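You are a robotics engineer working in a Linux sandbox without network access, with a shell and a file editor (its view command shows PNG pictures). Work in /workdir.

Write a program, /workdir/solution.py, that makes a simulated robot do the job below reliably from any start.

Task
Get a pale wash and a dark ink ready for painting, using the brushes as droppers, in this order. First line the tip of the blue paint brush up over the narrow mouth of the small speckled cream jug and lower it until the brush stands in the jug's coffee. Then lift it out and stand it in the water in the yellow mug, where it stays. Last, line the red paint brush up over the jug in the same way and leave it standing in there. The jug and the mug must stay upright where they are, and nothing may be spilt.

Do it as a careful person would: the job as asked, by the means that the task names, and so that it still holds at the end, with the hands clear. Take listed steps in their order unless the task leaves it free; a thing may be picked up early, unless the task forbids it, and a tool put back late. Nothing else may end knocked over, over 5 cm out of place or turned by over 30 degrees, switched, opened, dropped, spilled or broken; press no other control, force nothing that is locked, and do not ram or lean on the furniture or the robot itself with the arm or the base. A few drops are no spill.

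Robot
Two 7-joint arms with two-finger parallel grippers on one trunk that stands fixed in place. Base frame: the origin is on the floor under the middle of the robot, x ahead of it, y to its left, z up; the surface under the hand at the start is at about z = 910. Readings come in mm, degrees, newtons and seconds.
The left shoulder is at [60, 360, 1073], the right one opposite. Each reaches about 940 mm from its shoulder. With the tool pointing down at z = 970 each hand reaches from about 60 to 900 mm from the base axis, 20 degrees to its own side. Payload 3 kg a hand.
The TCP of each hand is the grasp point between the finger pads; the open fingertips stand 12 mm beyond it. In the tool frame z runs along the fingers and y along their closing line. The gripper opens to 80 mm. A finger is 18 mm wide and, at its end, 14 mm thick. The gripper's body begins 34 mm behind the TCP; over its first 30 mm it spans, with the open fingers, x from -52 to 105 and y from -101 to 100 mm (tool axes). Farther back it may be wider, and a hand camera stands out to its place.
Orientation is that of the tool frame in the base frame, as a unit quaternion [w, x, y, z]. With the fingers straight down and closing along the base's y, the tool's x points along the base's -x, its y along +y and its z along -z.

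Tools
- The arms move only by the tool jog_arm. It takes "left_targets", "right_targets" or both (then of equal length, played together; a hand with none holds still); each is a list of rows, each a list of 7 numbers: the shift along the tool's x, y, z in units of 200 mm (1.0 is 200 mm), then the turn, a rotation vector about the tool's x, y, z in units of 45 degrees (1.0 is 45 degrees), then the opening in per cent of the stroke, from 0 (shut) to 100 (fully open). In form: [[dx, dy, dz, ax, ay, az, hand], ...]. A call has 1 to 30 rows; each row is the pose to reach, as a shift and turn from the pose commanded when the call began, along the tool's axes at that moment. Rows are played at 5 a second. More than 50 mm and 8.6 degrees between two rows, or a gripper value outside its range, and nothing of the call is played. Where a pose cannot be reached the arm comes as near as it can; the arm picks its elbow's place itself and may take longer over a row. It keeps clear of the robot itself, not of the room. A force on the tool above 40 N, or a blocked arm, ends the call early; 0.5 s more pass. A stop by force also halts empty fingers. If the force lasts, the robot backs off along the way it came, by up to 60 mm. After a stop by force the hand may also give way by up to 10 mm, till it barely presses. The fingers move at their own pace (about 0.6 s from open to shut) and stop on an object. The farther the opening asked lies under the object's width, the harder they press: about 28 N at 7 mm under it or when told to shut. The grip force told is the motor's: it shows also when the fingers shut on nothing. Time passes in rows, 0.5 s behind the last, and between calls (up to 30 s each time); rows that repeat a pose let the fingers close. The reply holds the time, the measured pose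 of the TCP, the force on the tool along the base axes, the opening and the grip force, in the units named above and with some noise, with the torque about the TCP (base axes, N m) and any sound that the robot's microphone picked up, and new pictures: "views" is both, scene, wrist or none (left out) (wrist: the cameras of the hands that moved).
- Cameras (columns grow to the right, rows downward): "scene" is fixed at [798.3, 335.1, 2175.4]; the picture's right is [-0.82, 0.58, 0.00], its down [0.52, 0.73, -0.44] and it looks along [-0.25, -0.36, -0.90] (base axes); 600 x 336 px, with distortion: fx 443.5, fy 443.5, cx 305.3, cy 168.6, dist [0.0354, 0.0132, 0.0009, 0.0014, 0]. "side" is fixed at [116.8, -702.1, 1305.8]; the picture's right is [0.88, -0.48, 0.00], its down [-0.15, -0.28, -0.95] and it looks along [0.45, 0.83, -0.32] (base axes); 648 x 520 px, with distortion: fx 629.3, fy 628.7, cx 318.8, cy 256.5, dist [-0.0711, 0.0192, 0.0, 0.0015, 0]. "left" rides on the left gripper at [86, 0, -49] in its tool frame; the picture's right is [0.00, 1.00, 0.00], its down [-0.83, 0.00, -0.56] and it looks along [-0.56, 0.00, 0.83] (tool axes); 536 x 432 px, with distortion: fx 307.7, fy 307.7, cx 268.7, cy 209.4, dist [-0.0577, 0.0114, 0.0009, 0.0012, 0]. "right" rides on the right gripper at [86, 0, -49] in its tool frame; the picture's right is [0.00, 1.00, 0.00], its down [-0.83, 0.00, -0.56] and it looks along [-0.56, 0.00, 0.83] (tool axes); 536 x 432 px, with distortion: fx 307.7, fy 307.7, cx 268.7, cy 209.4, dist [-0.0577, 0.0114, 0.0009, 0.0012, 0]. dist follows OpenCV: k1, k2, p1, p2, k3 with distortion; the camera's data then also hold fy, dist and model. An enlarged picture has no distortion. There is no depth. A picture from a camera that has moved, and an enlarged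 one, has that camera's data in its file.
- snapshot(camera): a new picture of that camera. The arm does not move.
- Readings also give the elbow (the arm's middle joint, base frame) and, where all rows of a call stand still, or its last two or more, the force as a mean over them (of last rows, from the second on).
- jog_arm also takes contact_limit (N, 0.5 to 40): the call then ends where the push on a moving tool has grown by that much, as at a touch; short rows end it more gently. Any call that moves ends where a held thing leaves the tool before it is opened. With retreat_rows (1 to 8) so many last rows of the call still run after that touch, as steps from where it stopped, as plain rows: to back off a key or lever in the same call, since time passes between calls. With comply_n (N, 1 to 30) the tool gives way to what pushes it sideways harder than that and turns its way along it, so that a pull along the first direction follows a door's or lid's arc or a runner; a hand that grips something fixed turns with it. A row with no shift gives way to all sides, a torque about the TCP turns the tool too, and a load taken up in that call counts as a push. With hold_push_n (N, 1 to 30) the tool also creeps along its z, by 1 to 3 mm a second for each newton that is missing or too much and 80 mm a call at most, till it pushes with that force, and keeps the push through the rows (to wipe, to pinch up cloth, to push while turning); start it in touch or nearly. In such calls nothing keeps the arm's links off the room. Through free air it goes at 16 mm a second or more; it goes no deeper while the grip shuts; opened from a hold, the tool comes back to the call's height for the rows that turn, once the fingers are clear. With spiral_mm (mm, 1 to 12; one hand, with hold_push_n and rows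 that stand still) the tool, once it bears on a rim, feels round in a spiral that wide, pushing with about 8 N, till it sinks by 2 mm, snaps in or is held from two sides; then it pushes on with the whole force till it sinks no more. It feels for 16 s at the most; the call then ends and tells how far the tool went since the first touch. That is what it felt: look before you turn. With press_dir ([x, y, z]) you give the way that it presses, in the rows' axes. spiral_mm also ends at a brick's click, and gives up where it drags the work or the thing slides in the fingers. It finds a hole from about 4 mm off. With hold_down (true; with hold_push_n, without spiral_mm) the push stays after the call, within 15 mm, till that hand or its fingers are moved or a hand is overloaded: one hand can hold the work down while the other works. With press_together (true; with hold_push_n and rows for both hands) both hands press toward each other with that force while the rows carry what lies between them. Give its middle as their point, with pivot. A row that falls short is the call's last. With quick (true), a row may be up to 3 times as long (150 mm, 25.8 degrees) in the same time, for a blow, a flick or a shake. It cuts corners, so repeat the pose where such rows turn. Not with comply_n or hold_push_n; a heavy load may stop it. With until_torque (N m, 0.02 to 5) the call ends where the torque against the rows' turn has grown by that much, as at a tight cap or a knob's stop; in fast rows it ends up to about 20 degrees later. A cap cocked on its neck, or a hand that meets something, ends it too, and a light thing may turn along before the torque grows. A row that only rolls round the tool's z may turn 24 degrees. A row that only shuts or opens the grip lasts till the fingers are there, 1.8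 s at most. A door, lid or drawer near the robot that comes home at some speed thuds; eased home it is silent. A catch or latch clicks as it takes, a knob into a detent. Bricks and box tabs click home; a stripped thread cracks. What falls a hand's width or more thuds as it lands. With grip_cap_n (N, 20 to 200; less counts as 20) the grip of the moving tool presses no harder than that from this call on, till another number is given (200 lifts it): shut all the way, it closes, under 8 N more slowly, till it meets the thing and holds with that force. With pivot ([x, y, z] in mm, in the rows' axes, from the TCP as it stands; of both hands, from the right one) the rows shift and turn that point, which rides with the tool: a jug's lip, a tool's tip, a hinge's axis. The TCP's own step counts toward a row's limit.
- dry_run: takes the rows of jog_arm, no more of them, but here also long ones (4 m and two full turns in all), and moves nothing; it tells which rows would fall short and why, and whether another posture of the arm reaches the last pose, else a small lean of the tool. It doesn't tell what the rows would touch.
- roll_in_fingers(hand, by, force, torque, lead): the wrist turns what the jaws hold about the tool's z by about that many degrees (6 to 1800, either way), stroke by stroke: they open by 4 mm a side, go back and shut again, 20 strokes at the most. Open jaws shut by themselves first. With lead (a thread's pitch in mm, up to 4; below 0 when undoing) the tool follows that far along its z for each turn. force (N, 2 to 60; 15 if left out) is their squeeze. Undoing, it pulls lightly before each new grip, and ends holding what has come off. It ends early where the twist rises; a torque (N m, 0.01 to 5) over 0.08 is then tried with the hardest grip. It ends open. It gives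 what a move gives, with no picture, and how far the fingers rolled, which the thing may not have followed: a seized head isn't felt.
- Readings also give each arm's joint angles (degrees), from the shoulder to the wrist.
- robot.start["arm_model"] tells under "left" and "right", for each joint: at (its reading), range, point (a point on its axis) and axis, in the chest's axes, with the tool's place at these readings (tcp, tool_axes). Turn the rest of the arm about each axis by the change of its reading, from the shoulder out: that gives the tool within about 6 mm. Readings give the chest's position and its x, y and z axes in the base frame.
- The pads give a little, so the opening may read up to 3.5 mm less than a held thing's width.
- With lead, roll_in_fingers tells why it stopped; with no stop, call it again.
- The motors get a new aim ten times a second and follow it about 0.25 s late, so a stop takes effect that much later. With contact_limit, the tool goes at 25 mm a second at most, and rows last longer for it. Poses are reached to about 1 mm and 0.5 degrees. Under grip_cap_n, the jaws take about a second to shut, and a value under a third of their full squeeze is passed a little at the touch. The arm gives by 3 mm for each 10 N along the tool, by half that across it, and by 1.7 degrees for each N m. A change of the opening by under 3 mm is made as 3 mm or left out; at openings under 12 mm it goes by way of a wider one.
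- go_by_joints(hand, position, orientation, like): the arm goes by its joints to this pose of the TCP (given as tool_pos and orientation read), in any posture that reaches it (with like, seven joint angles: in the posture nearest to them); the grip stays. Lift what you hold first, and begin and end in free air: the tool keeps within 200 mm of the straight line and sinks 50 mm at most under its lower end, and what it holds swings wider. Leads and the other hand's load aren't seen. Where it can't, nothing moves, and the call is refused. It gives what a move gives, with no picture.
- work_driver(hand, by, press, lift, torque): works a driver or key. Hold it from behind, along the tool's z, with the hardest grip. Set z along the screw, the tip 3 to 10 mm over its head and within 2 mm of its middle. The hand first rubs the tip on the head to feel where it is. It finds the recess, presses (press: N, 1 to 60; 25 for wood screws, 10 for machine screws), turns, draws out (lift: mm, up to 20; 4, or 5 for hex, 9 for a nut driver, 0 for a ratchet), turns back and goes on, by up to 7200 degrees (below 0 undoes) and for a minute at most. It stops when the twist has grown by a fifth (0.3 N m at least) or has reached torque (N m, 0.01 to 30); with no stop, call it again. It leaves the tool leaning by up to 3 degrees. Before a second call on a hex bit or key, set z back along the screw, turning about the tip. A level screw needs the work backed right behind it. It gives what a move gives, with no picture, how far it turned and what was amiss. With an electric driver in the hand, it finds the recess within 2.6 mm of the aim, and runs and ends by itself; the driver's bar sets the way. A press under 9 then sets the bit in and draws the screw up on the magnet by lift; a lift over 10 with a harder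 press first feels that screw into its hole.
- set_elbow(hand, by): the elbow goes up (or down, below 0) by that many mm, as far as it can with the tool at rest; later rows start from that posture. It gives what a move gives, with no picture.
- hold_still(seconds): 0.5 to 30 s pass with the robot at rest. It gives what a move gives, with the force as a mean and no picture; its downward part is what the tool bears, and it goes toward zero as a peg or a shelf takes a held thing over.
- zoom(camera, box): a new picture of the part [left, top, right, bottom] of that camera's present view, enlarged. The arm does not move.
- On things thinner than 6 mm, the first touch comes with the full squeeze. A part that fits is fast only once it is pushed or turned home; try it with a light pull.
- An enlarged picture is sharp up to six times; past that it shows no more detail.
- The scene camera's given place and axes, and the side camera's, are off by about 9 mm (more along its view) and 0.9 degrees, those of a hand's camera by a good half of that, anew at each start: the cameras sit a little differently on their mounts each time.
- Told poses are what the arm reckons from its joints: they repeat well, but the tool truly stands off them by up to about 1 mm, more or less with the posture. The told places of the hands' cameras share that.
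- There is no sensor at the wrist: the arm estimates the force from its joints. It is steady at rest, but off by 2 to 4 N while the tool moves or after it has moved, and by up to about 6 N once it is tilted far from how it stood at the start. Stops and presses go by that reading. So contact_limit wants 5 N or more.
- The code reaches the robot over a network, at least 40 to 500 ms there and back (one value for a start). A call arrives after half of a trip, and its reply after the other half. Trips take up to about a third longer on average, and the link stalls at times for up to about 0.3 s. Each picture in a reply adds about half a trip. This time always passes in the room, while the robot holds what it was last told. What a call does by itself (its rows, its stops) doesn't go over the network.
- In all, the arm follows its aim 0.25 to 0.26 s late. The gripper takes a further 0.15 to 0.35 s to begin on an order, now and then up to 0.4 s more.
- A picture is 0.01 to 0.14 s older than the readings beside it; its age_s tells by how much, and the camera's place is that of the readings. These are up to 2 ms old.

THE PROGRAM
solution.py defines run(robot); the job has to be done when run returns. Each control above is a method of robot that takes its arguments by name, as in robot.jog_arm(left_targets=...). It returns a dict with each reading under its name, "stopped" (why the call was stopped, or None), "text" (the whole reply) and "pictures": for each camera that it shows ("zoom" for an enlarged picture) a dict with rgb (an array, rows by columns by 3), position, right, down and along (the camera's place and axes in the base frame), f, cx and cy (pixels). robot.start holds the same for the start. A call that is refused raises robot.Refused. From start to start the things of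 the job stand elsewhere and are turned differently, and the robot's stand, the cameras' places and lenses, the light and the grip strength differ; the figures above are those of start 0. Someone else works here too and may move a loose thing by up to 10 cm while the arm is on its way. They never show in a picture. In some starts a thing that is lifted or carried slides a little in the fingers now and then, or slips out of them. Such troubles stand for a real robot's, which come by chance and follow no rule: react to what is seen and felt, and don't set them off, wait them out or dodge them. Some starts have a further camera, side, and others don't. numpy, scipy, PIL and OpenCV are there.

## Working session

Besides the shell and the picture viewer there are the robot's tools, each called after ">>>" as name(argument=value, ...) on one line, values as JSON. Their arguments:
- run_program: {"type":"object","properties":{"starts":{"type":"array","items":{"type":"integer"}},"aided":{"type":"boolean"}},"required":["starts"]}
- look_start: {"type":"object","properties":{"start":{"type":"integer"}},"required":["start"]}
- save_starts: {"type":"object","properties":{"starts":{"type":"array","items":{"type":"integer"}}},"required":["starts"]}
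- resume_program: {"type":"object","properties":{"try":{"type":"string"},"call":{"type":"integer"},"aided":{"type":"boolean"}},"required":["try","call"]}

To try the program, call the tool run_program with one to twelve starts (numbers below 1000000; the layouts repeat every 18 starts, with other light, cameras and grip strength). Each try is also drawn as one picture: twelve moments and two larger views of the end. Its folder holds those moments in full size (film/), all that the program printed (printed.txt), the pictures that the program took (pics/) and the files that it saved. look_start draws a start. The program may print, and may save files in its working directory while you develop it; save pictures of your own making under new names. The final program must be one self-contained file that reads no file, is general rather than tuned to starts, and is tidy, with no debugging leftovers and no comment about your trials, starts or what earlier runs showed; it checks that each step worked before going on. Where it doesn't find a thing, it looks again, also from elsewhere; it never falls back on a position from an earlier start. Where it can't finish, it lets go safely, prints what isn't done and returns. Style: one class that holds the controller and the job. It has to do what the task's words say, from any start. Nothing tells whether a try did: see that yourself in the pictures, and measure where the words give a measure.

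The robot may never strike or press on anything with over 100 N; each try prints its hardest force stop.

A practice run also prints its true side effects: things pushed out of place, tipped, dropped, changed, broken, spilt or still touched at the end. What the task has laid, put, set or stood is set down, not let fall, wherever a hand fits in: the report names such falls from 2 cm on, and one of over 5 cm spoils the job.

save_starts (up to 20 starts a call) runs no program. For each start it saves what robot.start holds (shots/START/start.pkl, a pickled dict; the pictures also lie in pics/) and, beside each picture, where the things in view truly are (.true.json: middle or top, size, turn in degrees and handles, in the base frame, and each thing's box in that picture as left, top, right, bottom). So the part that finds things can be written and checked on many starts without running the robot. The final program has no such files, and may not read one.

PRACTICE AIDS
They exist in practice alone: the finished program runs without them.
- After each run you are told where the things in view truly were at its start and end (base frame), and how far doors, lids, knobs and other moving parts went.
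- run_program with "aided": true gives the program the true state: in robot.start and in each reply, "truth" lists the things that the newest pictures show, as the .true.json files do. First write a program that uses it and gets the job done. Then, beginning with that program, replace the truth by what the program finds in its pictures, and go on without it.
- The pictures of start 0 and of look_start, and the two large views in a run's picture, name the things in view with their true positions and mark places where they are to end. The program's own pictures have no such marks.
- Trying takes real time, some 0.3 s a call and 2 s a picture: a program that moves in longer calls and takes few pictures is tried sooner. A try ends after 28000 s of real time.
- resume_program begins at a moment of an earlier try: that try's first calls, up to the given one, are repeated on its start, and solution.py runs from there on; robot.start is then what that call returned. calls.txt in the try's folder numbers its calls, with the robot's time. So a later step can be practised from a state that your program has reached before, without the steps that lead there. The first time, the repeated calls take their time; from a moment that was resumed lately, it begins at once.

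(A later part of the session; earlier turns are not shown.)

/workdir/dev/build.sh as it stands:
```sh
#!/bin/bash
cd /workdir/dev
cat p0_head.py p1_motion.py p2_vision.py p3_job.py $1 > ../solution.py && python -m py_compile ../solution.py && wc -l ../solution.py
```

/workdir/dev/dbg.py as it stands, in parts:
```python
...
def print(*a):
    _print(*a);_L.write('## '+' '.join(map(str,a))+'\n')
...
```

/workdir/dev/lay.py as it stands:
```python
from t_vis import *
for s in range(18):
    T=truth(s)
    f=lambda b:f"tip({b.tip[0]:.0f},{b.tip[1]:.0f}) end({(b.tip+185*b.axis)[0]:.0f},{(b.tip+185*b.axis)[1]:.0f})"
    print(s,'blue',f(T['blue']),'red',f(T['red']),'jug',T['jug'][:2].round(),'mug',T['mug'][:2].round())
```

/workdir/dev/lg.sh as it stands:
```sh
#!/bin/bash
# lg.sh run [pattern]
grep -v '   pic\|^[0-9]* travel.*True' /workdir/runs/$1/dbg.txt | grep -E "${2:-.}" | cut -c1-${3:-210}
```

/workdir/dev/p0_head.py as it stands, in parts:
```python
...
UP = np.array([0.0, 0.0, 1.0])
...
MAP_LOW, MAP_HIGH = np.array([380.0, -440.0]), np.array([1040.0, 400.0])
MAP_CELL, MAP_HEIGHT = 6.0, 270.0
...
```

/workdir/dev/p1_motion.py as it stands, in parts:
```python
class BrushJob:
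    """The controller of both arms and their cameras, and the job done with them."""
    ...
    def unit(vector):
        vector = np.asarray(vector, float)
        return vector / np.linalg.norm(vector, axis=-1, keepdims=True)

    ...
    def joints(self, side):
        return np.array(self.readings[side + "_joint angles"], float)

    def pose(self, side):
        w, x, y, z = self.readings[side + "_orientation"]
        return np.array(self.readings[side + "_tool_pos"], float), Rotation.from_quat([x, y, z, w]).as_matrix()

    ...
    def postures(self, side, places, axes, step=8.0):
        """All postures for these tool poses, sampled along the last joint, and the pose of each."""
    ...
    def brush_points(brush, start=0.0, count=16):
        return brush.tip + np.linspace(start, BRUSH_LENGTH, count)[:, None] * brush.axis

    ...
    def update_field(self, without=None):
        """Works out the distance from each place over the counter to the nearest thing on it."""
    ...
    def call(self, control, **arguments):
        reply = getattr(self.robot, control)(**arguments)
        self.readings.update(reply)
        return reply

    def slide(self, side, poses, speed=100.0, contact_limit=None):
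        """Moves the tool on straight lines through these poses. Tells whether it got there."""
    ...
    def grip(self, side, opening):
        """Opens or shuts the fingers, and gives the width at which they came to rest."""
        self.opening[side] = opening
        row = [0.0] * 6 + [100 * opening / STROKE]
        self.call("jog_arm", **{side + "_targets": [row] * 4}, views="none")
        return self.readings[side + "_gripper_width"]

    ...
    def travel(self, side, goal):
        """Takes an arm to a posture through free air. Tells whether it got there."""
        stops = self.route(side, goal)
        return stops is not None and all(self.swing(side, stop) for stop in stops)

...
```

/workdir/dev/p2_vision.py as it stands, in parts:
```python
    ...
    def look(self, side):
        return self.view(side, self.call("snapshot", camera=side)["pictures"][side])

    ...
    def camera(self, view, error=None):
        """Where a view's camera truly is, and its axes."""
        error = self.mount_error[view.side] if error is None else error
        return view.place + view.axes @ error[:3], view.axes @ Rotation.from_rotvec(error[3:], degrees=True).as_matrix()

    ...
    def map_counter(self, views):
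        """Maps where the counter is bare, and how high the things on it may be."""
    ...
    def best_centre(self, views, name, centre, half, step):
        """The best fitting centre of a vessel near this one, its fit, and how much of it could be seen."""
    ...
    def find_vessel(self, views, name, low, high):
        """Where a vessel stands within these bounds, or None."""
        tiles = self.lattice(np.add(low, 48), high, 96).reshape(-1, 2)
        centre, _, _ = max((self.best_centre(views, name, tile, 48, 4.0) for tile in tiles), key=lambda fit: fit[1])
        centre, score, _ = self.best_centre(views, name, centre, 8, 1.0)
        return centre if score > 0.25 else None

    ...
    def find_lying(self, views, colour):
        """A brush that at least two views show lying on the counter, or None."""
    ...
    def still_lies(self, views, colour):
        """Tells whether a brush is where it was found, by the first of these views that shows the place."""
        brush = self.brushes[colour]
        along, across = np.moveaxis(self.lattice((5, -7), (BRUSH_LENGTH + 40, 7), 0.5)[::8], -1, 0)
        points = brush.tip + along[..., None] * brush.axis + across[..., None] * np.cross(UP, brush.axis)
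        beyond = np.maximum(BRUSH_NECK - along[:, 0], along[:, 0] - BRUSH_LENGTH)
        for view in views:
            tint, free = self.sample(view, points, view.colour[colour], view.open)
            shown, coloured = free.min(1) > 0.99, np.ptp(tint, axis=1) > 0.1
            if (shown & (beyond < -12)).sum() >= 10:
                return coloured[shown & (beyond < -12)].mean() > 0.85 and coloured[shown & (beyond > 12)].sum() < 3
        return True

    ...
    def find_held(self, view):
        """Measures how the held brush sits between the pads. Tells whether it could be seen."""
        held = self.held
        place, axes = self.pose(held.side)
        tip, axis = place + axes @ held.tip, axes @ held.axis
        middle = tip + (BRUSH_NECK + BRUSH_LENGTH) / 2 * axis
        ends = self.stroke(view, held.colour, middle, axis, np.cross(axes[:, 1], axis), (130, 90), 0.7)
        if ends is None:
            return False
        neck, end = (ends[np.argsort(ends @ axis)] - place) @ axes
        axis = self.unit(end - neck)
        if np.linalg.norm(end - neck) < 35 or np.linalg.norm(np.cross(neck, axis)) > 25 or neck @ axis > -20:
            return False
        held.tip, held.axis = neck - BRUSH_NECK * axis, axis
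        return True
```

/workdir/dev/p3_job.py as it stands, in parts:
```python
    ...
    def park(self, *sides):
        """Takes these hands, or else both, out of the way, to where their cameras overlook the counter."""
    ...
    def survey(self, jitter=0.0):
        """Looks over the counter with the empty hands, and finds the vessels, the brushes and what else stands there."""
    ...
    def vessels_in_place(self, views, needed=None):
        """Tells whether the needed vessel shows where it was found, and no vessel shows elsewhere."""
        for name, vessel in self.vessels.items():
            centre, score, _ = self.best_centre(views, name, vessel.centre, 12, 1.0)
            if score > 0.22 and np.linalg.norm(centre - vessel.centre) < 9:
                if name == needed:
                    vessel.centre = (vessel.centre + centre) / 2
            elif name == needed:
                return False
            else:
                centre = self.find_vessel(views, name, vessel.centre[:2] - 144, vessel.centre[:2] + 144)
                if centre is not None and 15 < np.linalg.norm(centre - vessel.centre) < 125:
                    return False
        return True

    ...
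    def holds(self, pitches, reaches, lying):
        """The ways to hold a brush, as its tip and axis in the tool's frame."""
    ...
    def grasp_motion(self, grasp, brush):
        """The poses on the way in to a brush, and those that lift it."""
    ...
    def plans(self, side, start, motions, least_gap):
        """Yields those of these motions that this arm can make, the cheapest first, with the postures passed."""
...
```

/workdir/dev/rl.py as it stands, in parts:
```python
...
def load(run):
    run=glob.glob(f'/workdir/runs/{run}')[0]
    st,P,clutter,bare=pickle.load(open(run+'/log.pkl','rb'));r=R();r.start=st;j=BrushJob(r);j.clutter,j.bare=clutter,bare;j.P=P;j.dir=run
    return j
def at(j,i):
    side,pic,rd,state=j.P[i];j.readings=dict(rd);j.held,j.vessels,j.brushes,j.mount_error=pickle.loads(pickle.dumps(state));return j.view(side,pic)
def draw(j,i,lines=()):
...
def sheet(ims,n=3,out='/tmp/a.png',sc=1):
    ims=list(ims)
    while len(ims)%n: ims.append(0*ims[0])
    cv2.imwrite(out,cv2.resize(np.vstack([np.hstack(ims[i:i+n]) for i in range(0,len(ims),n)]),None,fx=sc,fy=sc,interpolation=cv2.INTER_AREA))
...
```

View /workdir/runs/011_start17/film.png

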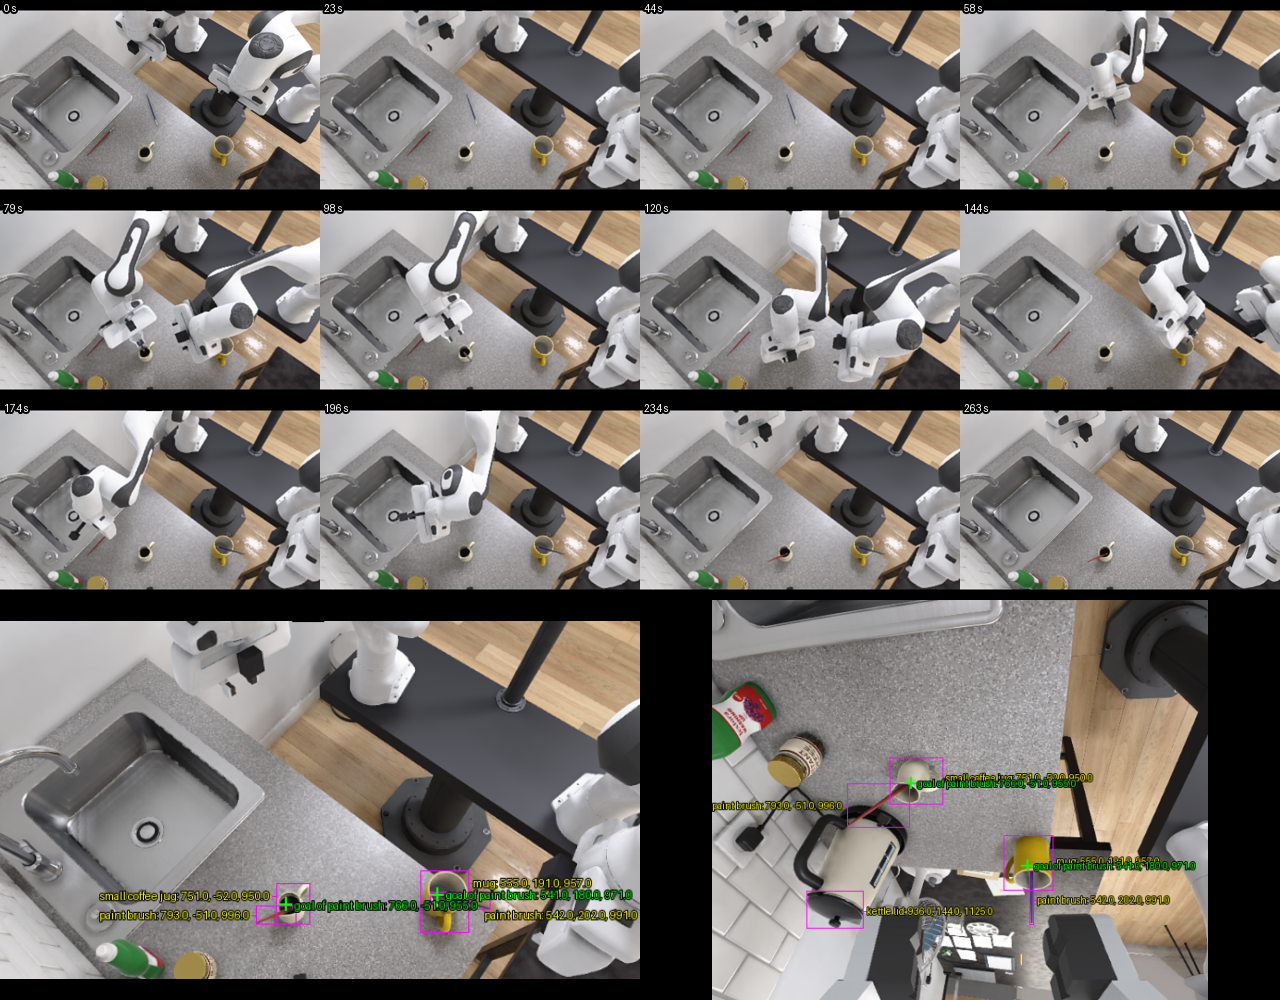

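```bash
cd /workdir; dev/lg.sh 011_start10 . 230 | sed -n 1,45p
```

```text
32 survey() -> None jug:{centre=[631. -32. 910.] mapped=True} mug:{centre=[575. 157. 910.] mapped=True} red:{tip=[ 556.6 -220.4  913.5] vessel=None axis=[-28.2  95.9   0. ]} blue:{tip=[791.1   7.8 913.5] vessel=None axis=[-22.1  9
plan gap 10.0 {side=left total=5.25 skew=0 slant=0.00 hold=(1, 20, 150) q=[ 44.  36. -43.  82.  46.  69. -86.]}
40 grip(left 34.00) -> 34.20 
43 vessels_in_place([2] None) -> True jug:{centre=[631. -32. 910.] mapped=True} mug:{centre=[575. 157. 910.] mapped=True}
43 still_lies([2] blue) -> True 
49 slide(left [1] 25) -> True at [757.6 154.7 939.8] err [ 0.4 -0.6  0.2] F [-0.3, 0.6, 1.5] 
49 vessels_in_place([2] None) -> True jug:{centre=[631. -32. 910.] mapped=True} mug:{centre=[575. 157. 910.] mapped=True}
49 still_lies([2] blue) -> False 
## The blue brush or a vessel is not where it was.
52 slide(left [2]) -> True at [ 757.6  154.  1051.1] err [ 0.4  0.1 -0.1] F [1.8, 0.2, -1.6] 
52 take(blue jug) -> False 
82 survey() -> None jug:{centre=[630. -31. 910.] mapped=True} mug:{centre=[575. 158. 910.] mapped=True} red:{tip=[ 556.5 -220.   913.5] vessel=None axis=[-28.  96.   0.]} blue:{tip=[790.9   8.  913.5] vessel=None axis=[-22.   97.6
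plan none
plan gap 18.0 {side=left total=8.43 skew=18 slant=0.00 hold=(1, 20, 160) q=[ 47.  32. -43.  90.  43.  59. -69.]}
89 grip(left 34.00) -> 34.20 
91 vessels_in_place([2] None) -> True jug:{centre=[630. -31. 910.] mapped=True} mug:{centre=[575. 158. 910.] mapped=True}
91 still_lies([2] blue) -> True 
97 slide(left [1] 25) -> True at [755.9 164.4 939.7] err [-0.2 -0.3  0.3] F [2.0, 1.6, 0.3] 
97 vessels_in_place([2] None) -> True jug:{centre=[630. -31. 910.] mapped=True} mug:{centre=[575. 158. 910.] mapped=True}
97 still_lies([2] blue) -> True 
99 slide(left [1] 10) -> True at [756.  164.7 926.7] err [-0.3 -0.6 -0.7] F [2.7, 0.4, 1.8] 
101 grip(left 0) -> 0.00 
## The fingers missed the blue brush.
103 grip(left 34.00) -> 33.90 
106 slide(left [2]) -> True at [ 754.9  164.7 1051.2] err [ 0.8 -0.6 -0.2] F [2.4, 1.0, 0.6] 
106 take(blue jug) -> False 
132 survey() -> None jug:{centre=[630. -31. 910.] mapped=True} mug:{centre=[574. 156. 910.] mapped=True} red:{tip=[ 557.2 -220.6  913.5] vessel=None axis=[-28.5  95.9   0. ]} blue:{tip=[824.   19.3 913.5] vessel=None axis=[-36.   
plan gap 10.0 {side=left total=5.79 skew=0 slant=0.00 hold=(-1, 30, 150) q=[ 50.  38. -52.  87.  63.  66.  92.]}
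138 grip(left 34.00) -> 33.90 
145 vessels_in_place([2] None) -> True jug:{centre=[630. -31. 910.] mapped=True} mug:{centre=[574. 156. 910.] mapped=True}
145 still_lies([2] blue) -> True 
150 slide(left [1] 25) -> True at [770.  159.6 940.3] err [-0.1 -0.4  0.2] F [1.0, 1.5, 1.7] 
150 vessels_in_place([2] None) -> True jug:{centre=[630. -31. 910.] mapped=True} mug:{centre=[574. 156. 910.] mapped=True}
150 still_lies([2] blue) -> True 
153 slide(left [1] 10) -> True at [769.7 158.3 926.4] err [0.2 0.9 0.1] F [1.6, 0.6, 1.0] 
155 grip(left 0) -> 3.20 
158 slide(left [2]) -> True at [ 770.4  159.6 1051.1] err [-0.5 -0.4  0.4] F [-0.6, 1.3, -1.4] 
160 take(blue jug) -> True 
plan gap 18.0 {facing=[-0.5 -0.9  0. ] side=left total=2.36 q=[   8.   29.   15.   73.   52.   90. -104.]}
171 watch(right jug [..]) -> True [ 710.1 -149.3 1149.2]
172 slide(left [1]) -> True at [ 637.   -19.8 1188.6] err [-0.5  0.1 -0.6] F [1.4, 2.4, 0.4] 
174 vessels_in_place([1] jug) -> True jug:{centre=[630.5 -31.5 910. ] mapped=True} mug:{centre=[574. 156. 910.] mapped=True}
174 find_held({side=right}) -> True {side=left tip=[123.3  -0.   85.2] axis=[-87.4   0.  -48.5]} tip [ 630.5  -30.1 1039.1] mid [ 630.   -31.6 1131.6] T[630.0, -30.0, 1130.0]
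174 line_up(jug [-0.5 -0.9  0. ] 0) -> True 
176 slide(left [1]) -> True at [ 637.8  -18.9 1147.6] err [0.  0.1 0.5] F [4.2, 1.4, 0.9] 
```

```bash
cd /workdir; grep -v 'travel.*True' runs/011_start14/dbg.txt | cut -c1-220 | sed -n 10,105p
```

```text
plan gap 18.0 {side=left total=4.63 skew=0 slant=60.00 hold=(-1, 20, 110) q=[ 36.  21.  27.  93. -19.  86. -24.]}
45 grip(left 34.00) -> 34.30 
   pic 8 left
   pic 9 right
49 vessels_in_place([2] None) -> True jug:{centre=[571.  52. 910.] mapped=True} mug:{centre=[515. 227. 910.] mapped=True}
49 still_lies([2] blue) -> True 
57 slide(left [1] 25) -> True at [ 441.7 -170.3  940.7] err [-0.1  0.5 -0.7] F [0.6, 0.1, 2.1] 
   pic 10 left
   pic 11 right
57 vessels_in_place([2] None) -> True jug:{centre=[571.  52. 910.] mapped=True} mug:{centre=[515. 227. 910.] mapped=True}
57 still_lies([2] blue) -> True 
60 slide(left [1] 10) -> True at [ 441.8 -170.   925.3] err [-0.2  0.2  0.7] F [2.0, -0.4, 1.5] 
63 grip(left 0) -> 4.70 
66 slide(left [2]) -> True at [ 402.3 -125.7 1050.7] err [-1.   0.3  0.3] F [0.9, -0.3, 1.6] 
67 take(blue jug) -> True 
plan gap 18.0 {facing=[-0.5 -0.9  0. ] side=left total=2.19 q=[  -6.   17.   19.   99.   59.   94. -119.]}
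75 watch(right jug [..]) -> True [ 650.7  -66.5 1148.8]
76 slide(left [1]) -> True at [ 577.1   63.  1147.8] err [ 0.1 -0.2  0.2] F [-0.9, 1.3, 1.7] 
   pic 12 right
78 vessels_in_place([1] jug) -> False jug:{centre=[570.   49.5 910. ] mapped=True} mug:{centre=[515. 227. 910.] mapped=True}
78 line_up(jug [-0.5 -0.9  0. ] 0) -> False 
## The blue brush could not be lined up with the jug.
79 slide(left [1]) -> True at [ 577.4   62.4 1163.3] err [-0.3  0.5 -0.4] F [-0.9, 0.3, 1.3] 
79 stand(jug) -> False 
   pic 13 left
   pic 14 right
   pic 15 right
   pic 16 right
   pic 17 right
99 survey() -> None jug:{centre=[571.  51. 910.] mapped=True} mug:{centre=[513. 228. 910.] mapped=True} red:{tip=[582.2 -96.1 913.5] vessel=None axis=[-25.3 -96.7   0. ]} left:[ 2.2 -2.1 -4.9  0.4  0.1  0.7] right:[ 8.4 
plan gap 18.0 {facing=[-0.5 -0.9  0. ] side=left total=1.72 q=[  -5.   17.   19.   99.   60.   94. -119.]}
106 watch(right jug [..]) -> True [ 670.2  -60.1 1141.6]
108 slide(left [1]) -> True at [ 577.4   61.7 1148.1] err [-0.2  0.1 -0.1] F [-0.6, 1.0, 1.5] 
   pic 18 right
109 vessels_in_place([1] jug) -> True jug:{centre=[571.   48.5 910. ] mapped=True} mug:{centre=[513. 228. 910.] mapped=True}
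109 find_held({side=right}) -> True {side=left tip=[98.3  0.  49.6] axis=[-94.5   0.  -32.6]} tip [ 570.7   50.3 1038.7] mid [ 570.1   49.1 1131.2] T[570.0, 51.0, 1132.0]
109 line_up(jug [-0.5 -0.9  0. ] 0) -> True 
112 slide(left [1]) -> True at [ 577.7   62.1 1107.9] err [ 0.7 -0.8  0.2] F [-0.5, 2.1, 2.2] 
   pic 19 right
114 vessels_in_place([1] jug) -> True jug:{centre=[571.   47.5 910. ] mapped=True} mug:{centre=[513. 228. 910.] mapped=True}
114 find_held({side=right}) -> True {side=left tip=[99.3  0.  50.9] axis=[-94.3  -0.  -33.4]} tip [570.3  48.6 997.6] mid [ 570.3   49.2 1090.1] T[571.0, 51.0, 1092.0]
114 line_up(jug [-0.5 -0.9  0. ] 1) -> True 
115 slide(left [1]) -> True at [ 579.5   59.6 1085.9] err [-1.1  0.7 -0.3] F [-1.4, 1.3, 1.8] 
   pic 20 right
117 vessels_in_place([1] jug) -> True jug:{centre=[571.  47. 910.] mapped=True} mug:{centre=[513. 228. 910.] mapped=True}
117 find_held({side=right}) -> True {side=left tip=[98.8  0.  50.5] axis=[-94.3  -0.  -33.2]} tip [572.4  47.6 975.9] mid [ 572.1   47.  1068.4] T[572.0, 49.0, 1070.0]
117 line_up(jug [-0.5 -0.9  0. ] 2) -> True 
120 slide(left [1]) -> True at [ 577.8   60.1 1034.1] err [ 0.6 -0.3  0.9] F [-1.0, 0.0, 2.4] 
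124 slide(left [1]) -> True at [ 565.7   38.7 1028. ] err [ 0.7  0.3 -0.9] F [-0.9, 1.1, 2.5] 
125 grip(left 34.00) -> 33.80 
128 slide(left [2]) -> True at [ 593.9   87.  1110.9] err [ 0.1 -0.2  0.5] F [-1.6, 1.1, 1.8] 
   pic 21 left
   pic 22 right
128 find_standing([2] blue jug) -> {tip=[586.4  64.6 915. ] vessel=jug axis=[-24.5 -40.8  87.9]} 
128 stand(jug) -> True 
## The blue brush stands in the jug.
plan gap 18.0 {side=left total=1.81 skew=0 slant=0.00 hold=(1, 20, 140) q=[-4. 14. 26. 96. 35. 82. 71.]}
138 grip(left 34.00) -> 33.80 
145 watch(right jug [..]) -> True [ 650.7  -68.5 1151.6]
   pic 23 left
   pic 24 right
145 vessels_in_place([2] jug) -> False jug:{centre=[570.   48.5 910. ] mapped=True} mug:{centre=[513. 228. 910.] mapped=True}
## The blue brush or a vessel is not where it was.
147 slide(left [1]) -> True at [ 577.3   44.6 1137.7] err [-0.1  0.1 -0. ] F [0.1, 1.0, 0.4] 
147 take(blue mug) -> False 
   pic 25 left
   pic 26 right
   pic 27 left
   pic 28 left
   pic 29 left
   pic 30 right
   pic 31 right
   pic 32 right
181 find_standing([8] blue jug) -> {tip=[582.2  71.5 915. ] vessel=jug axis=[-23.6 -41.8  87.7]} 
181 survey() -> None jug:{centre=[571.  52. 910.] mapped=True} mug:{centre=[514. 228. 910.] mapped=True} blue:{tip=[582.2  71.5 915. ] vessel=jug axis=[-23.6 -41.8  87.7]} red:{tip=[582.7 -96.1 913.5] vessel=None axis=[-
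plan gap 18.0 {side=left total=1.81 skew=0 slant=0.00 hold=(1, 30, 140) q=[ 13.  29.  14.  69.  20. 105.  71.]}
190 grip(left 34.00) -> 33.80 
200 watch(right jug [..]) -> True [ 415.4   74.5 1130.2]
   pic 33 left
   pic 34 right
200 vessels_in_place([2] jug) -> True jug:{centre=[570.5  51.5 910. ] mapped=True} mug:{centre=[514. 228. 910.] mapped=True}
200 find_standing([2] blue jug) -> {tip=[580.7  69.4 915. ] vessel=jug axis=[-24.3 -41.2  87.9]} 
204 slide(left [1] 25) -> True at [ 582.3   27.9 1092.1] err [-0.1 -0.3  0.1] F [-0.5, 0.1, 1.4] 
   pic 35 left
   pic 36 right
204 vessels_in_place([2] jug) -> True jug:{centre=[570.5  51.  910. ] mapped=True} mug:{centre=[514. 228. 910.] mapped=True}
204 find_standing([2] blue jug) -> {tip=[580.6  69.5 915. ] vessel=jug axis=[-24.5 -40.8  87.9]} 
209 slide(left [1] 25) -> True at [ 547.9   13.1 1038.9] err [-0.1  0.2  0.1] F [-0.1, 0.5, 1.5] 
210 grip(left 0) -> 4.40 
215 slide(left [2]) -> True at [ 572.    52.2 1178.7] err [ 0.1 -0.  -0.7] F [-0.8, 1.3, 1.3] 
216 take(blue mug) -> True 
plan gap 18.0 {facing=[-1.   0.3  0. ] side=left total=1.96 q=[  3.  29.  18.  68.  -2. 144.   8.]}
229 watch(right mug [..]) -> True [ 467.1   30.2 1183. ]
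230 slide(left [1]) -> True at [ 515.8  227.6 1178.2] err [ 0.1 -0.1 -0.2] F [-0.2, -0.7, 3.5] 
   pic 37 right
232 vessels_in_place([1] mug) -> True jug:{centre=[570.5  51.  910. ] mapped=True} mug:{centre=[513.  226.5 910. ] mapped=True}
```

```bash
cd /workdir/dev; cat rl.py; grep -n 'pic\|still_lies' ../runs/011_start10/dbg.txt | sed -n 8,30p | tr '\n' ';'; python rl.py 011_start14 12 18 23 24
```

```text
import sys,time,pickle,json,glob,re;sys.path[:0]=['/workdir','/workdir/dev']
import numpy as np,cv2
np.set_printoptions(precision=1,suppress=True,linewidth=170)
exec(''.join(open(f'/workdir/dev/{p}.py').read() for p in('p0_head','p1_motion','p2_vision','p3_job')))
class R:
    class Refused(Exception): pass
def load(run):
    run=glob.glob(f'/workdir/runs/{run}')[0]
    st,P,clutter,bare=pickle.load(open(run+'/log.pkl','rb'));r=R();r.start=st;j=BrushJob(r);j.clutter,j.bare=clutter,bare;j.P=P;j.dir=run
    return j
def at(j,i):
    side,pic,rd,state=j.P[i];j.readings=dict(rd);j.held,j.vessels,j.brushes,j.mount_error=pickle.loads(pickle.dumps(state));return j.view(side,pic)
def draw(j,i,lines=()):
    v=at(j,i);im=cv2.resize(j.P[i][1]['rgb'][...,::-1],None,fx=1,fy=1).copy()
    def pl(pts,c):
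        for p in j.project(v,pts)[0]:
            if np.abs(p).max()<3000: cv2.circle(im,tuple(np.round(p).astype(int).tolist()),1,c,-1)
    for n,ve in j.vessels.items():
        h,r=VESSELS[n].profile[-1];pl(ve.centre+h*UP+r*j.heading(np.arange(0,360,20)),(0,255,0))
    for b in list(j.brushes.values())+list(lines): pl(j.brush_points(b,count=10),(255,0,255))
    cv2.putText(im,str(i),(5,20),0,.7,(0,255,255),2);return im
def sheet(ims,n=3,out='/tmp/a.png',sc=1):
    ims=list(ims)
    while len(ims)%n: ims.append(0*ims[0])
    cv2.imwrite(out,cv2.resize(np.vstack([np.hstack(ims[i:i+n]) for i in range(0,len(ims),n)]),None,fx=sc,fy=sc,interpolation=cv2.INTER_AREA))
if __name__=='__main__':
    j=load(sys.argv[1]);sheet([draw(j,int(i)) for i in sys.argv[2:]])
17:   pic 7 right;23:   pic 8 left;24:   pic 9 right;26:43 still_lies([2] blue) -> True ;28:   pic 10 left;29:   pic 11 right;31:49 still_lies([2] blue) -> False ;36:   pic 12 left;37:   pic 13 right;39:   pic 14 left;41:   pic 15 left;43:   pic 16 left;46:   pic 17 right;48:   pic 18 right;50:   pic 19 right;57:   pic 20 left;58:   pic 21 right;60:91 still_lies([2] blue) -> True ;62:   pic 22 left;63:   pic 23 right;65:97 still_lies([2] blue) -> True ;73:   pic 24 left;74:   pic 25 right;
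```

View /tmp/a.png

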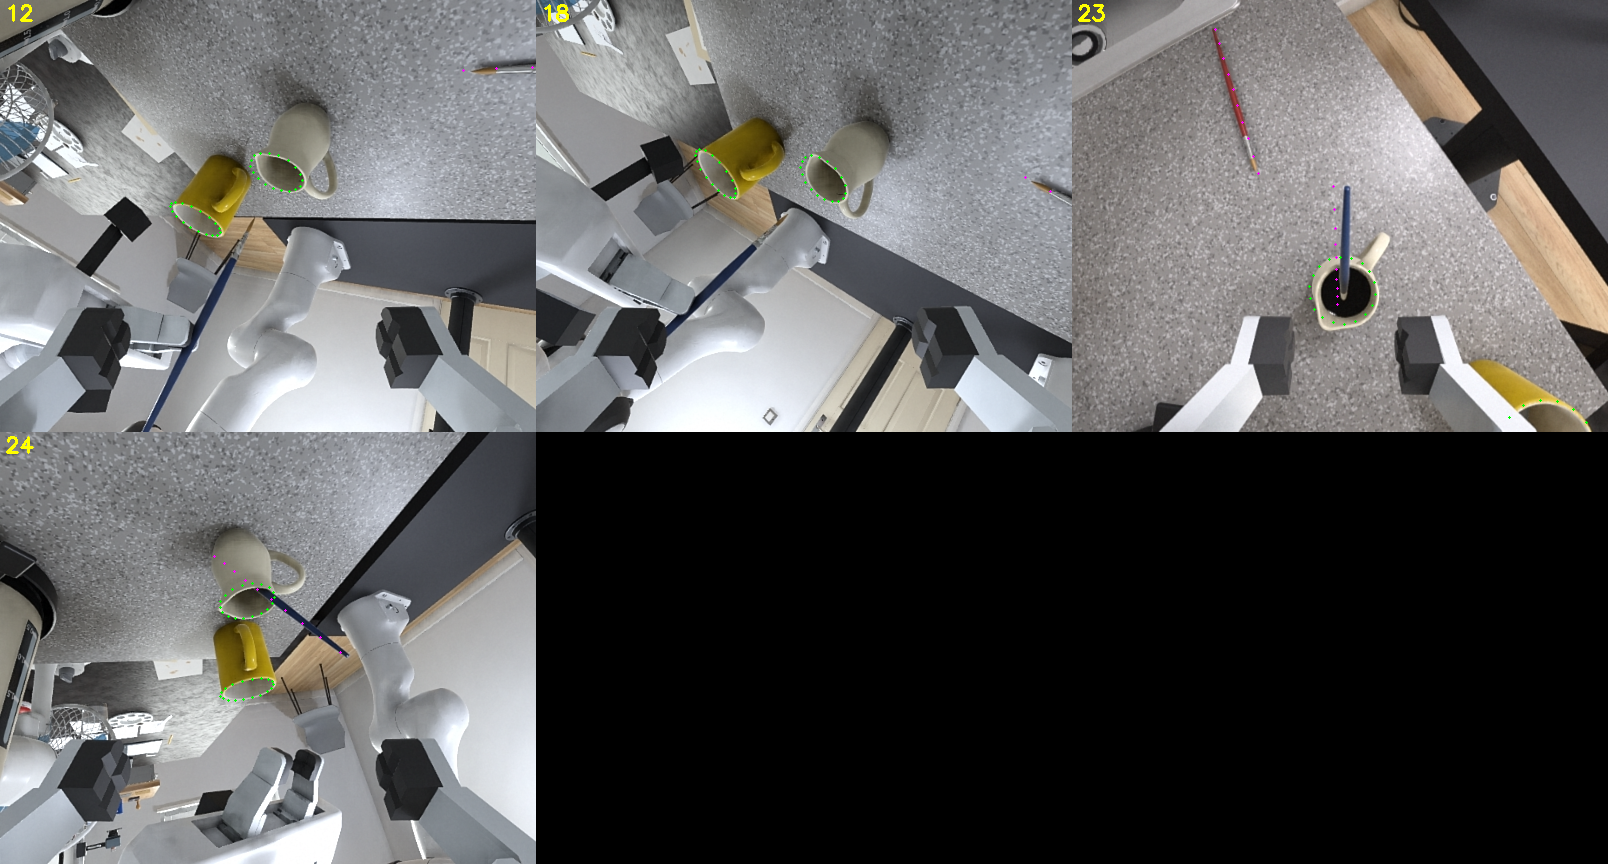

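```bash
cd /workdir/dev; cat > t1.py <<'E'
from rl import *
def chk(run,ids):
    j=load(run);vs=[at(j,i) for i in ids]
    for n,v in j.vessels.items():
        c,s,w=j.best_centre(vs,n,v.centre,12,1.0);c0,s0,w0=j.best_centre(vs,n,v.centre,3,1.0);f=j.find_vessel(vs,n,v.centre[:2]-144,v.centre[:2]+144)
        print(run,ids,n,c-v.centre,round(s,2),round(w,2),'at old',round(s0,2),None if f is None else (f-v.centre,round(j.best_centre(vs,n,f,1,1.0)[1],2)))
chk('011_start14',[12]);chk('011_start14',[23,24])
E
python t1.py; grep -B4 '## The blue brush or' ../runs/011_start16/dbg.txt | cut -c1-200; python rl.py 011_start10 8 10 11 22 23 26
```

```text
011_start14 [12] jug [-2. -5.  0.] 0.68 1.0 at old 0.64 (array([-2., -5.,  0.]), np.float64(0.68))
011_start14 [12] mug [-12. -12.   0.] 0.0 0.0 at old 0.0 (array([ 21., -40.,   0.]), np.float64(0.36))
011_start14 [23, 24] jug [-2.  3.  0.] 0.45 1.77 at old 0.45 (array([-2.,  3.,  0.]), np.float64(0.45))
011_start14 [23, 24] mug [-12. -12.   0.] 0.0 0.0 at old 0.0 (array([ 12., -40.,   0.]), np.float64(0.4))
108 watch(left jug [..]) -> True [ 359.2  -81.3 1153.2]
   pic 18 right
   pic 19 left
108 vessels_in_place([2] jug) -> False jug:{centre=[498.5 -83.  910. ] mapped=True} mug:{centre=[667. -10. 910.] mapped=True}
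## The blue brush or a vessel is not where it was.
```

View /tmp/a.png

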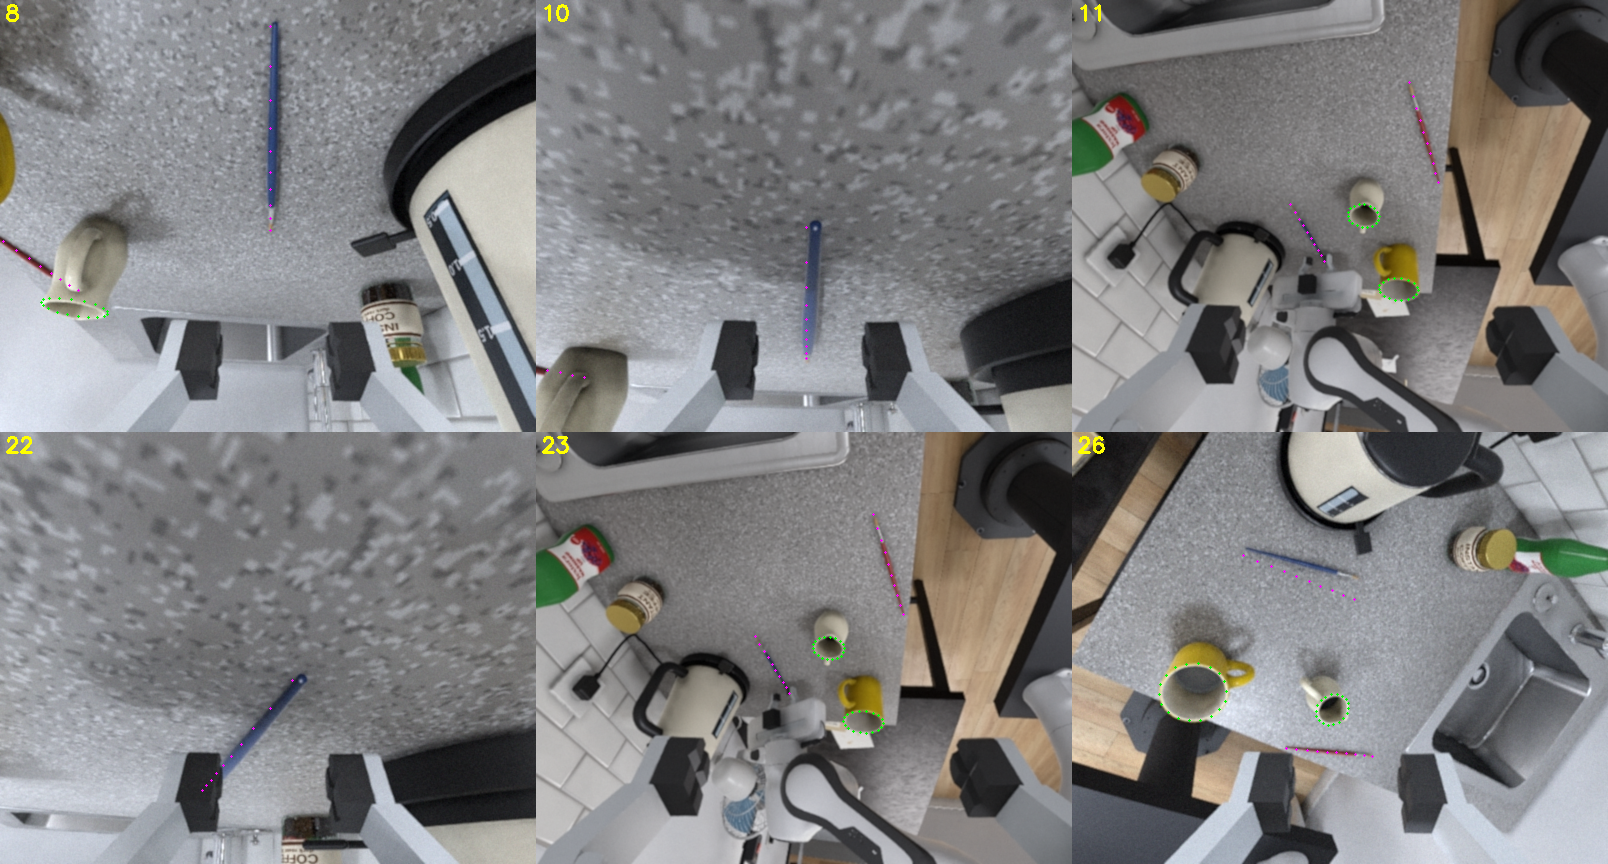

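```bash
cd /workdir/dev; cat >> rl.py <<'E'
def hmap(j,sc=4):
    im=cv2.applyColorMap(np.clip(j.clutter,0,255).astype(np.uint8),cv2.COLORMAP_JET);im[j.clutter==0]=(60,60,60);im[j.bare&(j.clutter==0)]=(140,140,140)
    im=cv2.resize(im,None,fx=sc,fy=sc,interpolation=cv2.INTER_NEAREST)
    for b in j.brushes.values():
        for p in j.brush_points(b,count=30): cv2.circle(im,tuple(((p[:2]-MAP_LOW)/MAP_CELL*sc+sc/2)[::-1].astype(int).tolist()),1,(255,0,255),-1)
    return im[::-1,::-1].copy()
E
sed -i "/^if __name__=='__main__':/,+1d" rl.py; cat >> rl.py <<'E'
if __name__=='__main__':
    j=load(sys.argv[1]);sheet([draw(j,int(i)) for i in sys.argv[2:]])
E
cat > t1.py <<'E'
from rl import *
j=load('011_start10');ims=[]
for a,nxt in((0,8),(12,20),(24,32)):
    vs=[at(j,i) for i in range(a,a+8)];at(j,nxt);j.map_counter(vs);ims.append(hmap(j))
sheet(ims)
E
python t1.py
```

```text
(no output)
```

View /tmp/a.png

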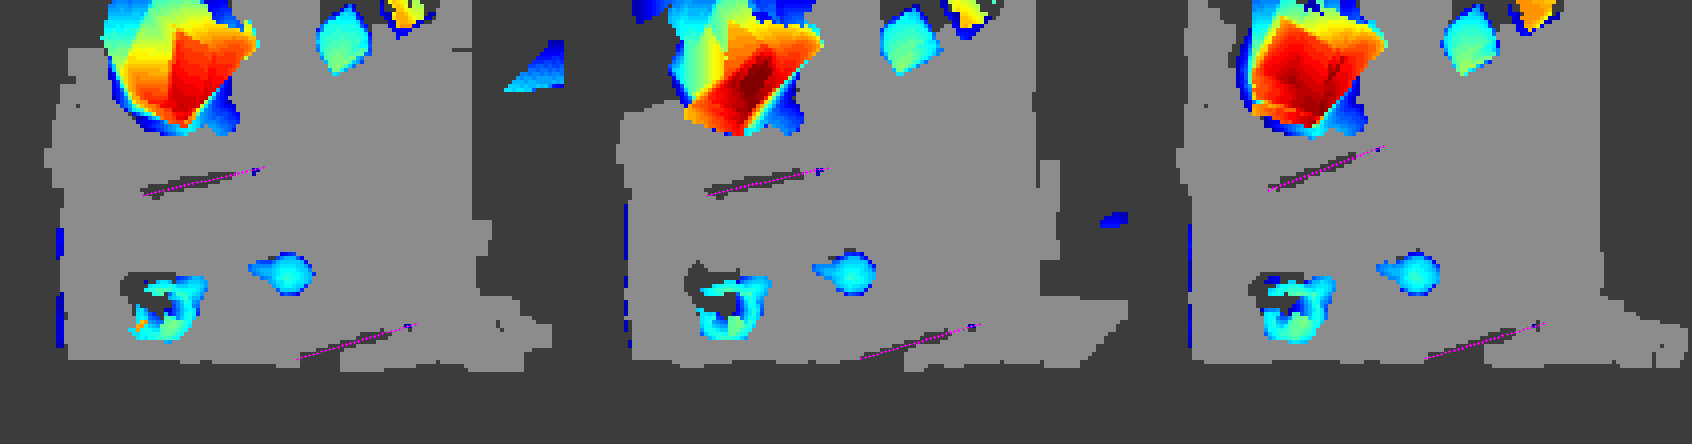

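```bash
cd /workdir/dev; cat > t1.py <<'E'
from rl import *
def chk(run,ids):
    j=load(run);vs=[at(j,i) for i in ids]
    for n,v in j.vessels.items():
        c,s,w=j.best_centre(vs,n,v.centre,12,1.0);c0,s0,w0=j.best_centre(vs,n,v.centre,3,1.0);f=j.find_vessel(vs,n,v.centre[:2]-144,v.centre[:2]+144)
        print(run,ids,n,c-v.centre,round(s,2),round(w,2),'at old',round(s0,2),None if f is None else (f-v.centre,round(j.best_centre(vs,n,f,1,1.0)[1],2)))
chk('011_start16',[18,19])
E
python t1.py; python rl.py 011_start16 18 19; cat probe_touch.py; python lay.py 2>/dev/null | head -30
```

```text
011_start16 [18, 19] jug [ 0. -4.  0.] 0.68 1.0 at old 0.66 (array([ 0., -4.,  0.]), np.float64(0.69))
011_start16 [18, 19] mug [-6.  5.  0.] 0.05 0.11 at old 0.04 (array([-51., -17.,   0.]), np.float64(0.05))

def run(robot):
    np.set_printoptions(precision=1,suppress=True,linewidth=200)
    j=BrushJob(robot)
    holds={(int(np.sign(h.axis[0])),round(np.degrees(np.arcsin(-h.axis[2]))),round(-h.tip@h.axis)):h for h in j.holds(True)}
    for key in [(1,0,130),(1,0,130),(1,20,120),(1,-30,100),(-1,40,120)]:
        j.survey(0);brush=j.brushes['blue'];j.update_field(without='blue')
        if key not in holds: print('no',key);continue
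        m=j.grasp_poses(holds[key],brush,-UP)
        for side in ('right','left'):
            plan=j.plan_motion(side,j.joints(side),[m],np.zeros(1),4)
            if plan: break
        if not plan: print('noplan',key);continue
        j.grip(side,34);j.travel(side,plan.postures[0]);j.slide(side,m[0][:2]);p,a=m[0][2];out=[]
        print(key,side,j.still_lies(j.look(side),'blue'))
        for dz in (-0.7,0,1,1.7,2.4,3.1,3.8):
            j.slide(side,[(p+dz*UP,a)],speed=10);z=j.pose(side)[0][2]-p[2];w=j.grip(side,0);st=j.readings['stopped'];f=j.readings[side+'_force'][2]
            j.slide(side,[(p+(dz+6)*UP,a)],speed=20);w2=j.call('hold_still',seconds=0.6)[side+'_gripper_width']
            j.slide(side,[(p+max(dz,0.5)*UP,a)],speed=20);j.grip(side,34);out.append((round(z,1),w,w2,f,bool(st)))
        print('   ',[tuple(map(float,o)) for o in out])
        j.slide(side,m[1]);j.park()
0 blue tip(781,-28) end(619,-118) red tip(610,-231) end(432,-279) jug [544. -44.] mug [523. 131.]
1 blue tip(504,57) end(508,-127) red tip(757,10) end(933,64) jug [660.  96.] mug [671. 240.]
2 blue tip(802,-127) end(792,57) red tip(716,-160) end(600,-304) jug [690.  -4.] mug [668. 195.]
3 blue tip(649,-124) end(471,-74) red tip(669,-151) end(781,-299) jug [551.  66.] mug [606. 212.]
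4 blue tip(717,-35) end(563,69) red tip(514,-99) end(678,-183) jug [484.  68.] mug [671. 182.]
5 blue tip(764,-73) end(856,-233) red tip(647,-89) end(729,-255) jug [526. -60.] mug [554. 220.]
6 blue tip(541,97) end(499,277) red tip(655,-285) end(475,-241) jug [634.  20.] mug [662. 126.]
7 blue tip(676,-9) end(660,175) red tip(810,-56) end(666,-172) jug [559. -48.] mug [663. 241.]
8 blue tip(757,-130) end(641,-274) red tip(884,-82) end(836,-260) jug [752.   4.] mug [704. 260.]
9 blue tip(662,66) end(728,238) red tip(734,5) end(656,-163) jug [476. -18.] mug [557. 261.]
10 blue tip(790,9) end(752,189) red tip(558,-219) end(508,-41) jug [631. -32.] mug [575. 157.]
11 blue tip(498,76) end(498,-110) red tip(523,-229) end(687,-315) jug [661. -72.] mug [693. 175.]
12 blue tip(718,195) end(724,11) red tip(831,-246) end(809,-62) jug [538.  11.] mug [593. 247.]
13 blue tip(699,-78) end(543,-178) red tip(834,-109) end(808,-293) jug [697.  79.] mug [640. 178.]
14 blue tip(445,-64) end(445,-250) red tip(584,-98) end(540,-278) jug [571.  49.] mug [513. 223.]
15 blue tip(915,-112) end(743,-42) red tip(656,-72) end(574,-238) jug [563. -16.] mug [703. 115.]
16 blue tip(683,-169) end(511,-235) red tip(562,-272) end(738,-326) jug [496. -83.] mug [664. -10.]
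17 blue tip(636,-91) end(540,-249) red tip(748,-251) end(932,-251) jug [766. -51.] mug [540. 180.]
```

View /tmp/a.png

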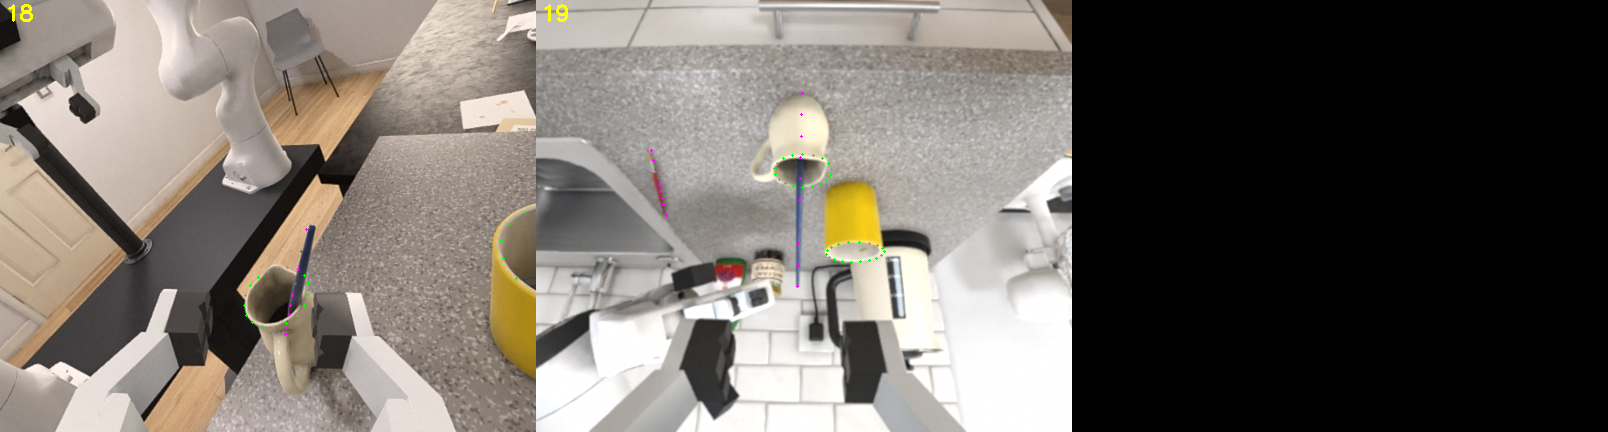

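```bash
cd /workdir/dev; python - <<'E'
import re
s=open('p3_job.py').read()
s=s.replace("""            centre, score, _ = self.best_centre(views, name, vessel.centre, 12, 1.0)
""","""            centre, score, shown = self.best_centre(views, name, vessel.centre, 12, 1.0)
""").replace("""                return False
            else:
                centre = self.find_vessel(views, name, vessel.centre[:2] - 144""","""                return False
            elif shown > 0.5:
                centre = self.find_vessel(views, name, vessel.centre[:2] - 144""")
open('p3_job.py','w').write(s)
s=open('p2_vision.py').read()
s=s.replace("""            shown, coloured = free.min(1) > 0.99, np.ptp(tint, axis=1) > 0.1
""","""            steep = self.unit(self.camera(view)[0] - points)[..., 2] > 0.4
            shown, coloured = ((free > 0.99) & steep).all(1), np.ptp(tint, axis=1) > 0.1
""")
open('p2_vision.py','w').write(s)
E
cat > probe_skew.py <<'E'

def run(robot):
    np.set_printoptions(precision=1,suppress=True,linewidth=200)
    j=BrushJob(robot);j.survey()
    for (pitch,reach,skew,dz) in [(20,160,0,0),(20,160,0,0.7),(20,160,18,0),(20,160,-18,-0.7),(0,120,18,0),(20,120,-18,0),(0,120,35,0),(20,120,-35,0),(40,140,35,0),(-30,70,-35,0),(60,160,18,0),(-60,50,-18,0),(0,100,-55,0),(20,130,55,0)]:
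        brush=j.find_lying([j.look('left'),j.look('right')],'blue')
        if brush is None:
            j.survey();brush=j.brushes['blue']
        j.brushes['blue']=brush;j.update_field(without='blue')
        ms=[j.grasp_motion(Record(hold=h,skew=skew,slant=0*UP,cost=0),brush) for h in j.holds([pitch],[reach],True)]
        plan=next(j.plans('right',j.joints('right'),ms,4),None) if ms else None
        if not plan: print('noplan',pitch,reach,skew);continue
        side='right';j.grip(side,34);j.travel(side,plan.postures[0]);j.slide(side,plan.way_in[:2],speed=60)
        j.look(side)
        if not j.still_lies([j.look(side)],'blue'): print('moved');j.slide(side,plan.way_in[:1]);j.park();continue
        p,a=plan.way_in[2]
        j.slide(side,[(p+dz*UP,a)],speed=10);z=j.pose(side)[0][2]-p[2];w=j.grip(side,0);st=j.readings['stopped'];f=j.readings[side+'_force'][2]
        j.slide(side,[(p+30*UP,a)],speed=30);w2=j.call('hold_still',seconds=0.6)[side+'_gripper_width']
        j.slide(side,[(p+UP,a)],speed=20);j.grip(side,34);print(pitch,reach,skew,'z %.1f'%z,w,w2,f,st or '')
        j.slide(side,plan.way_in[:1]);j.park()
E
./build.sh probe_skew.py
```

```text
1156 ../solution.py
```

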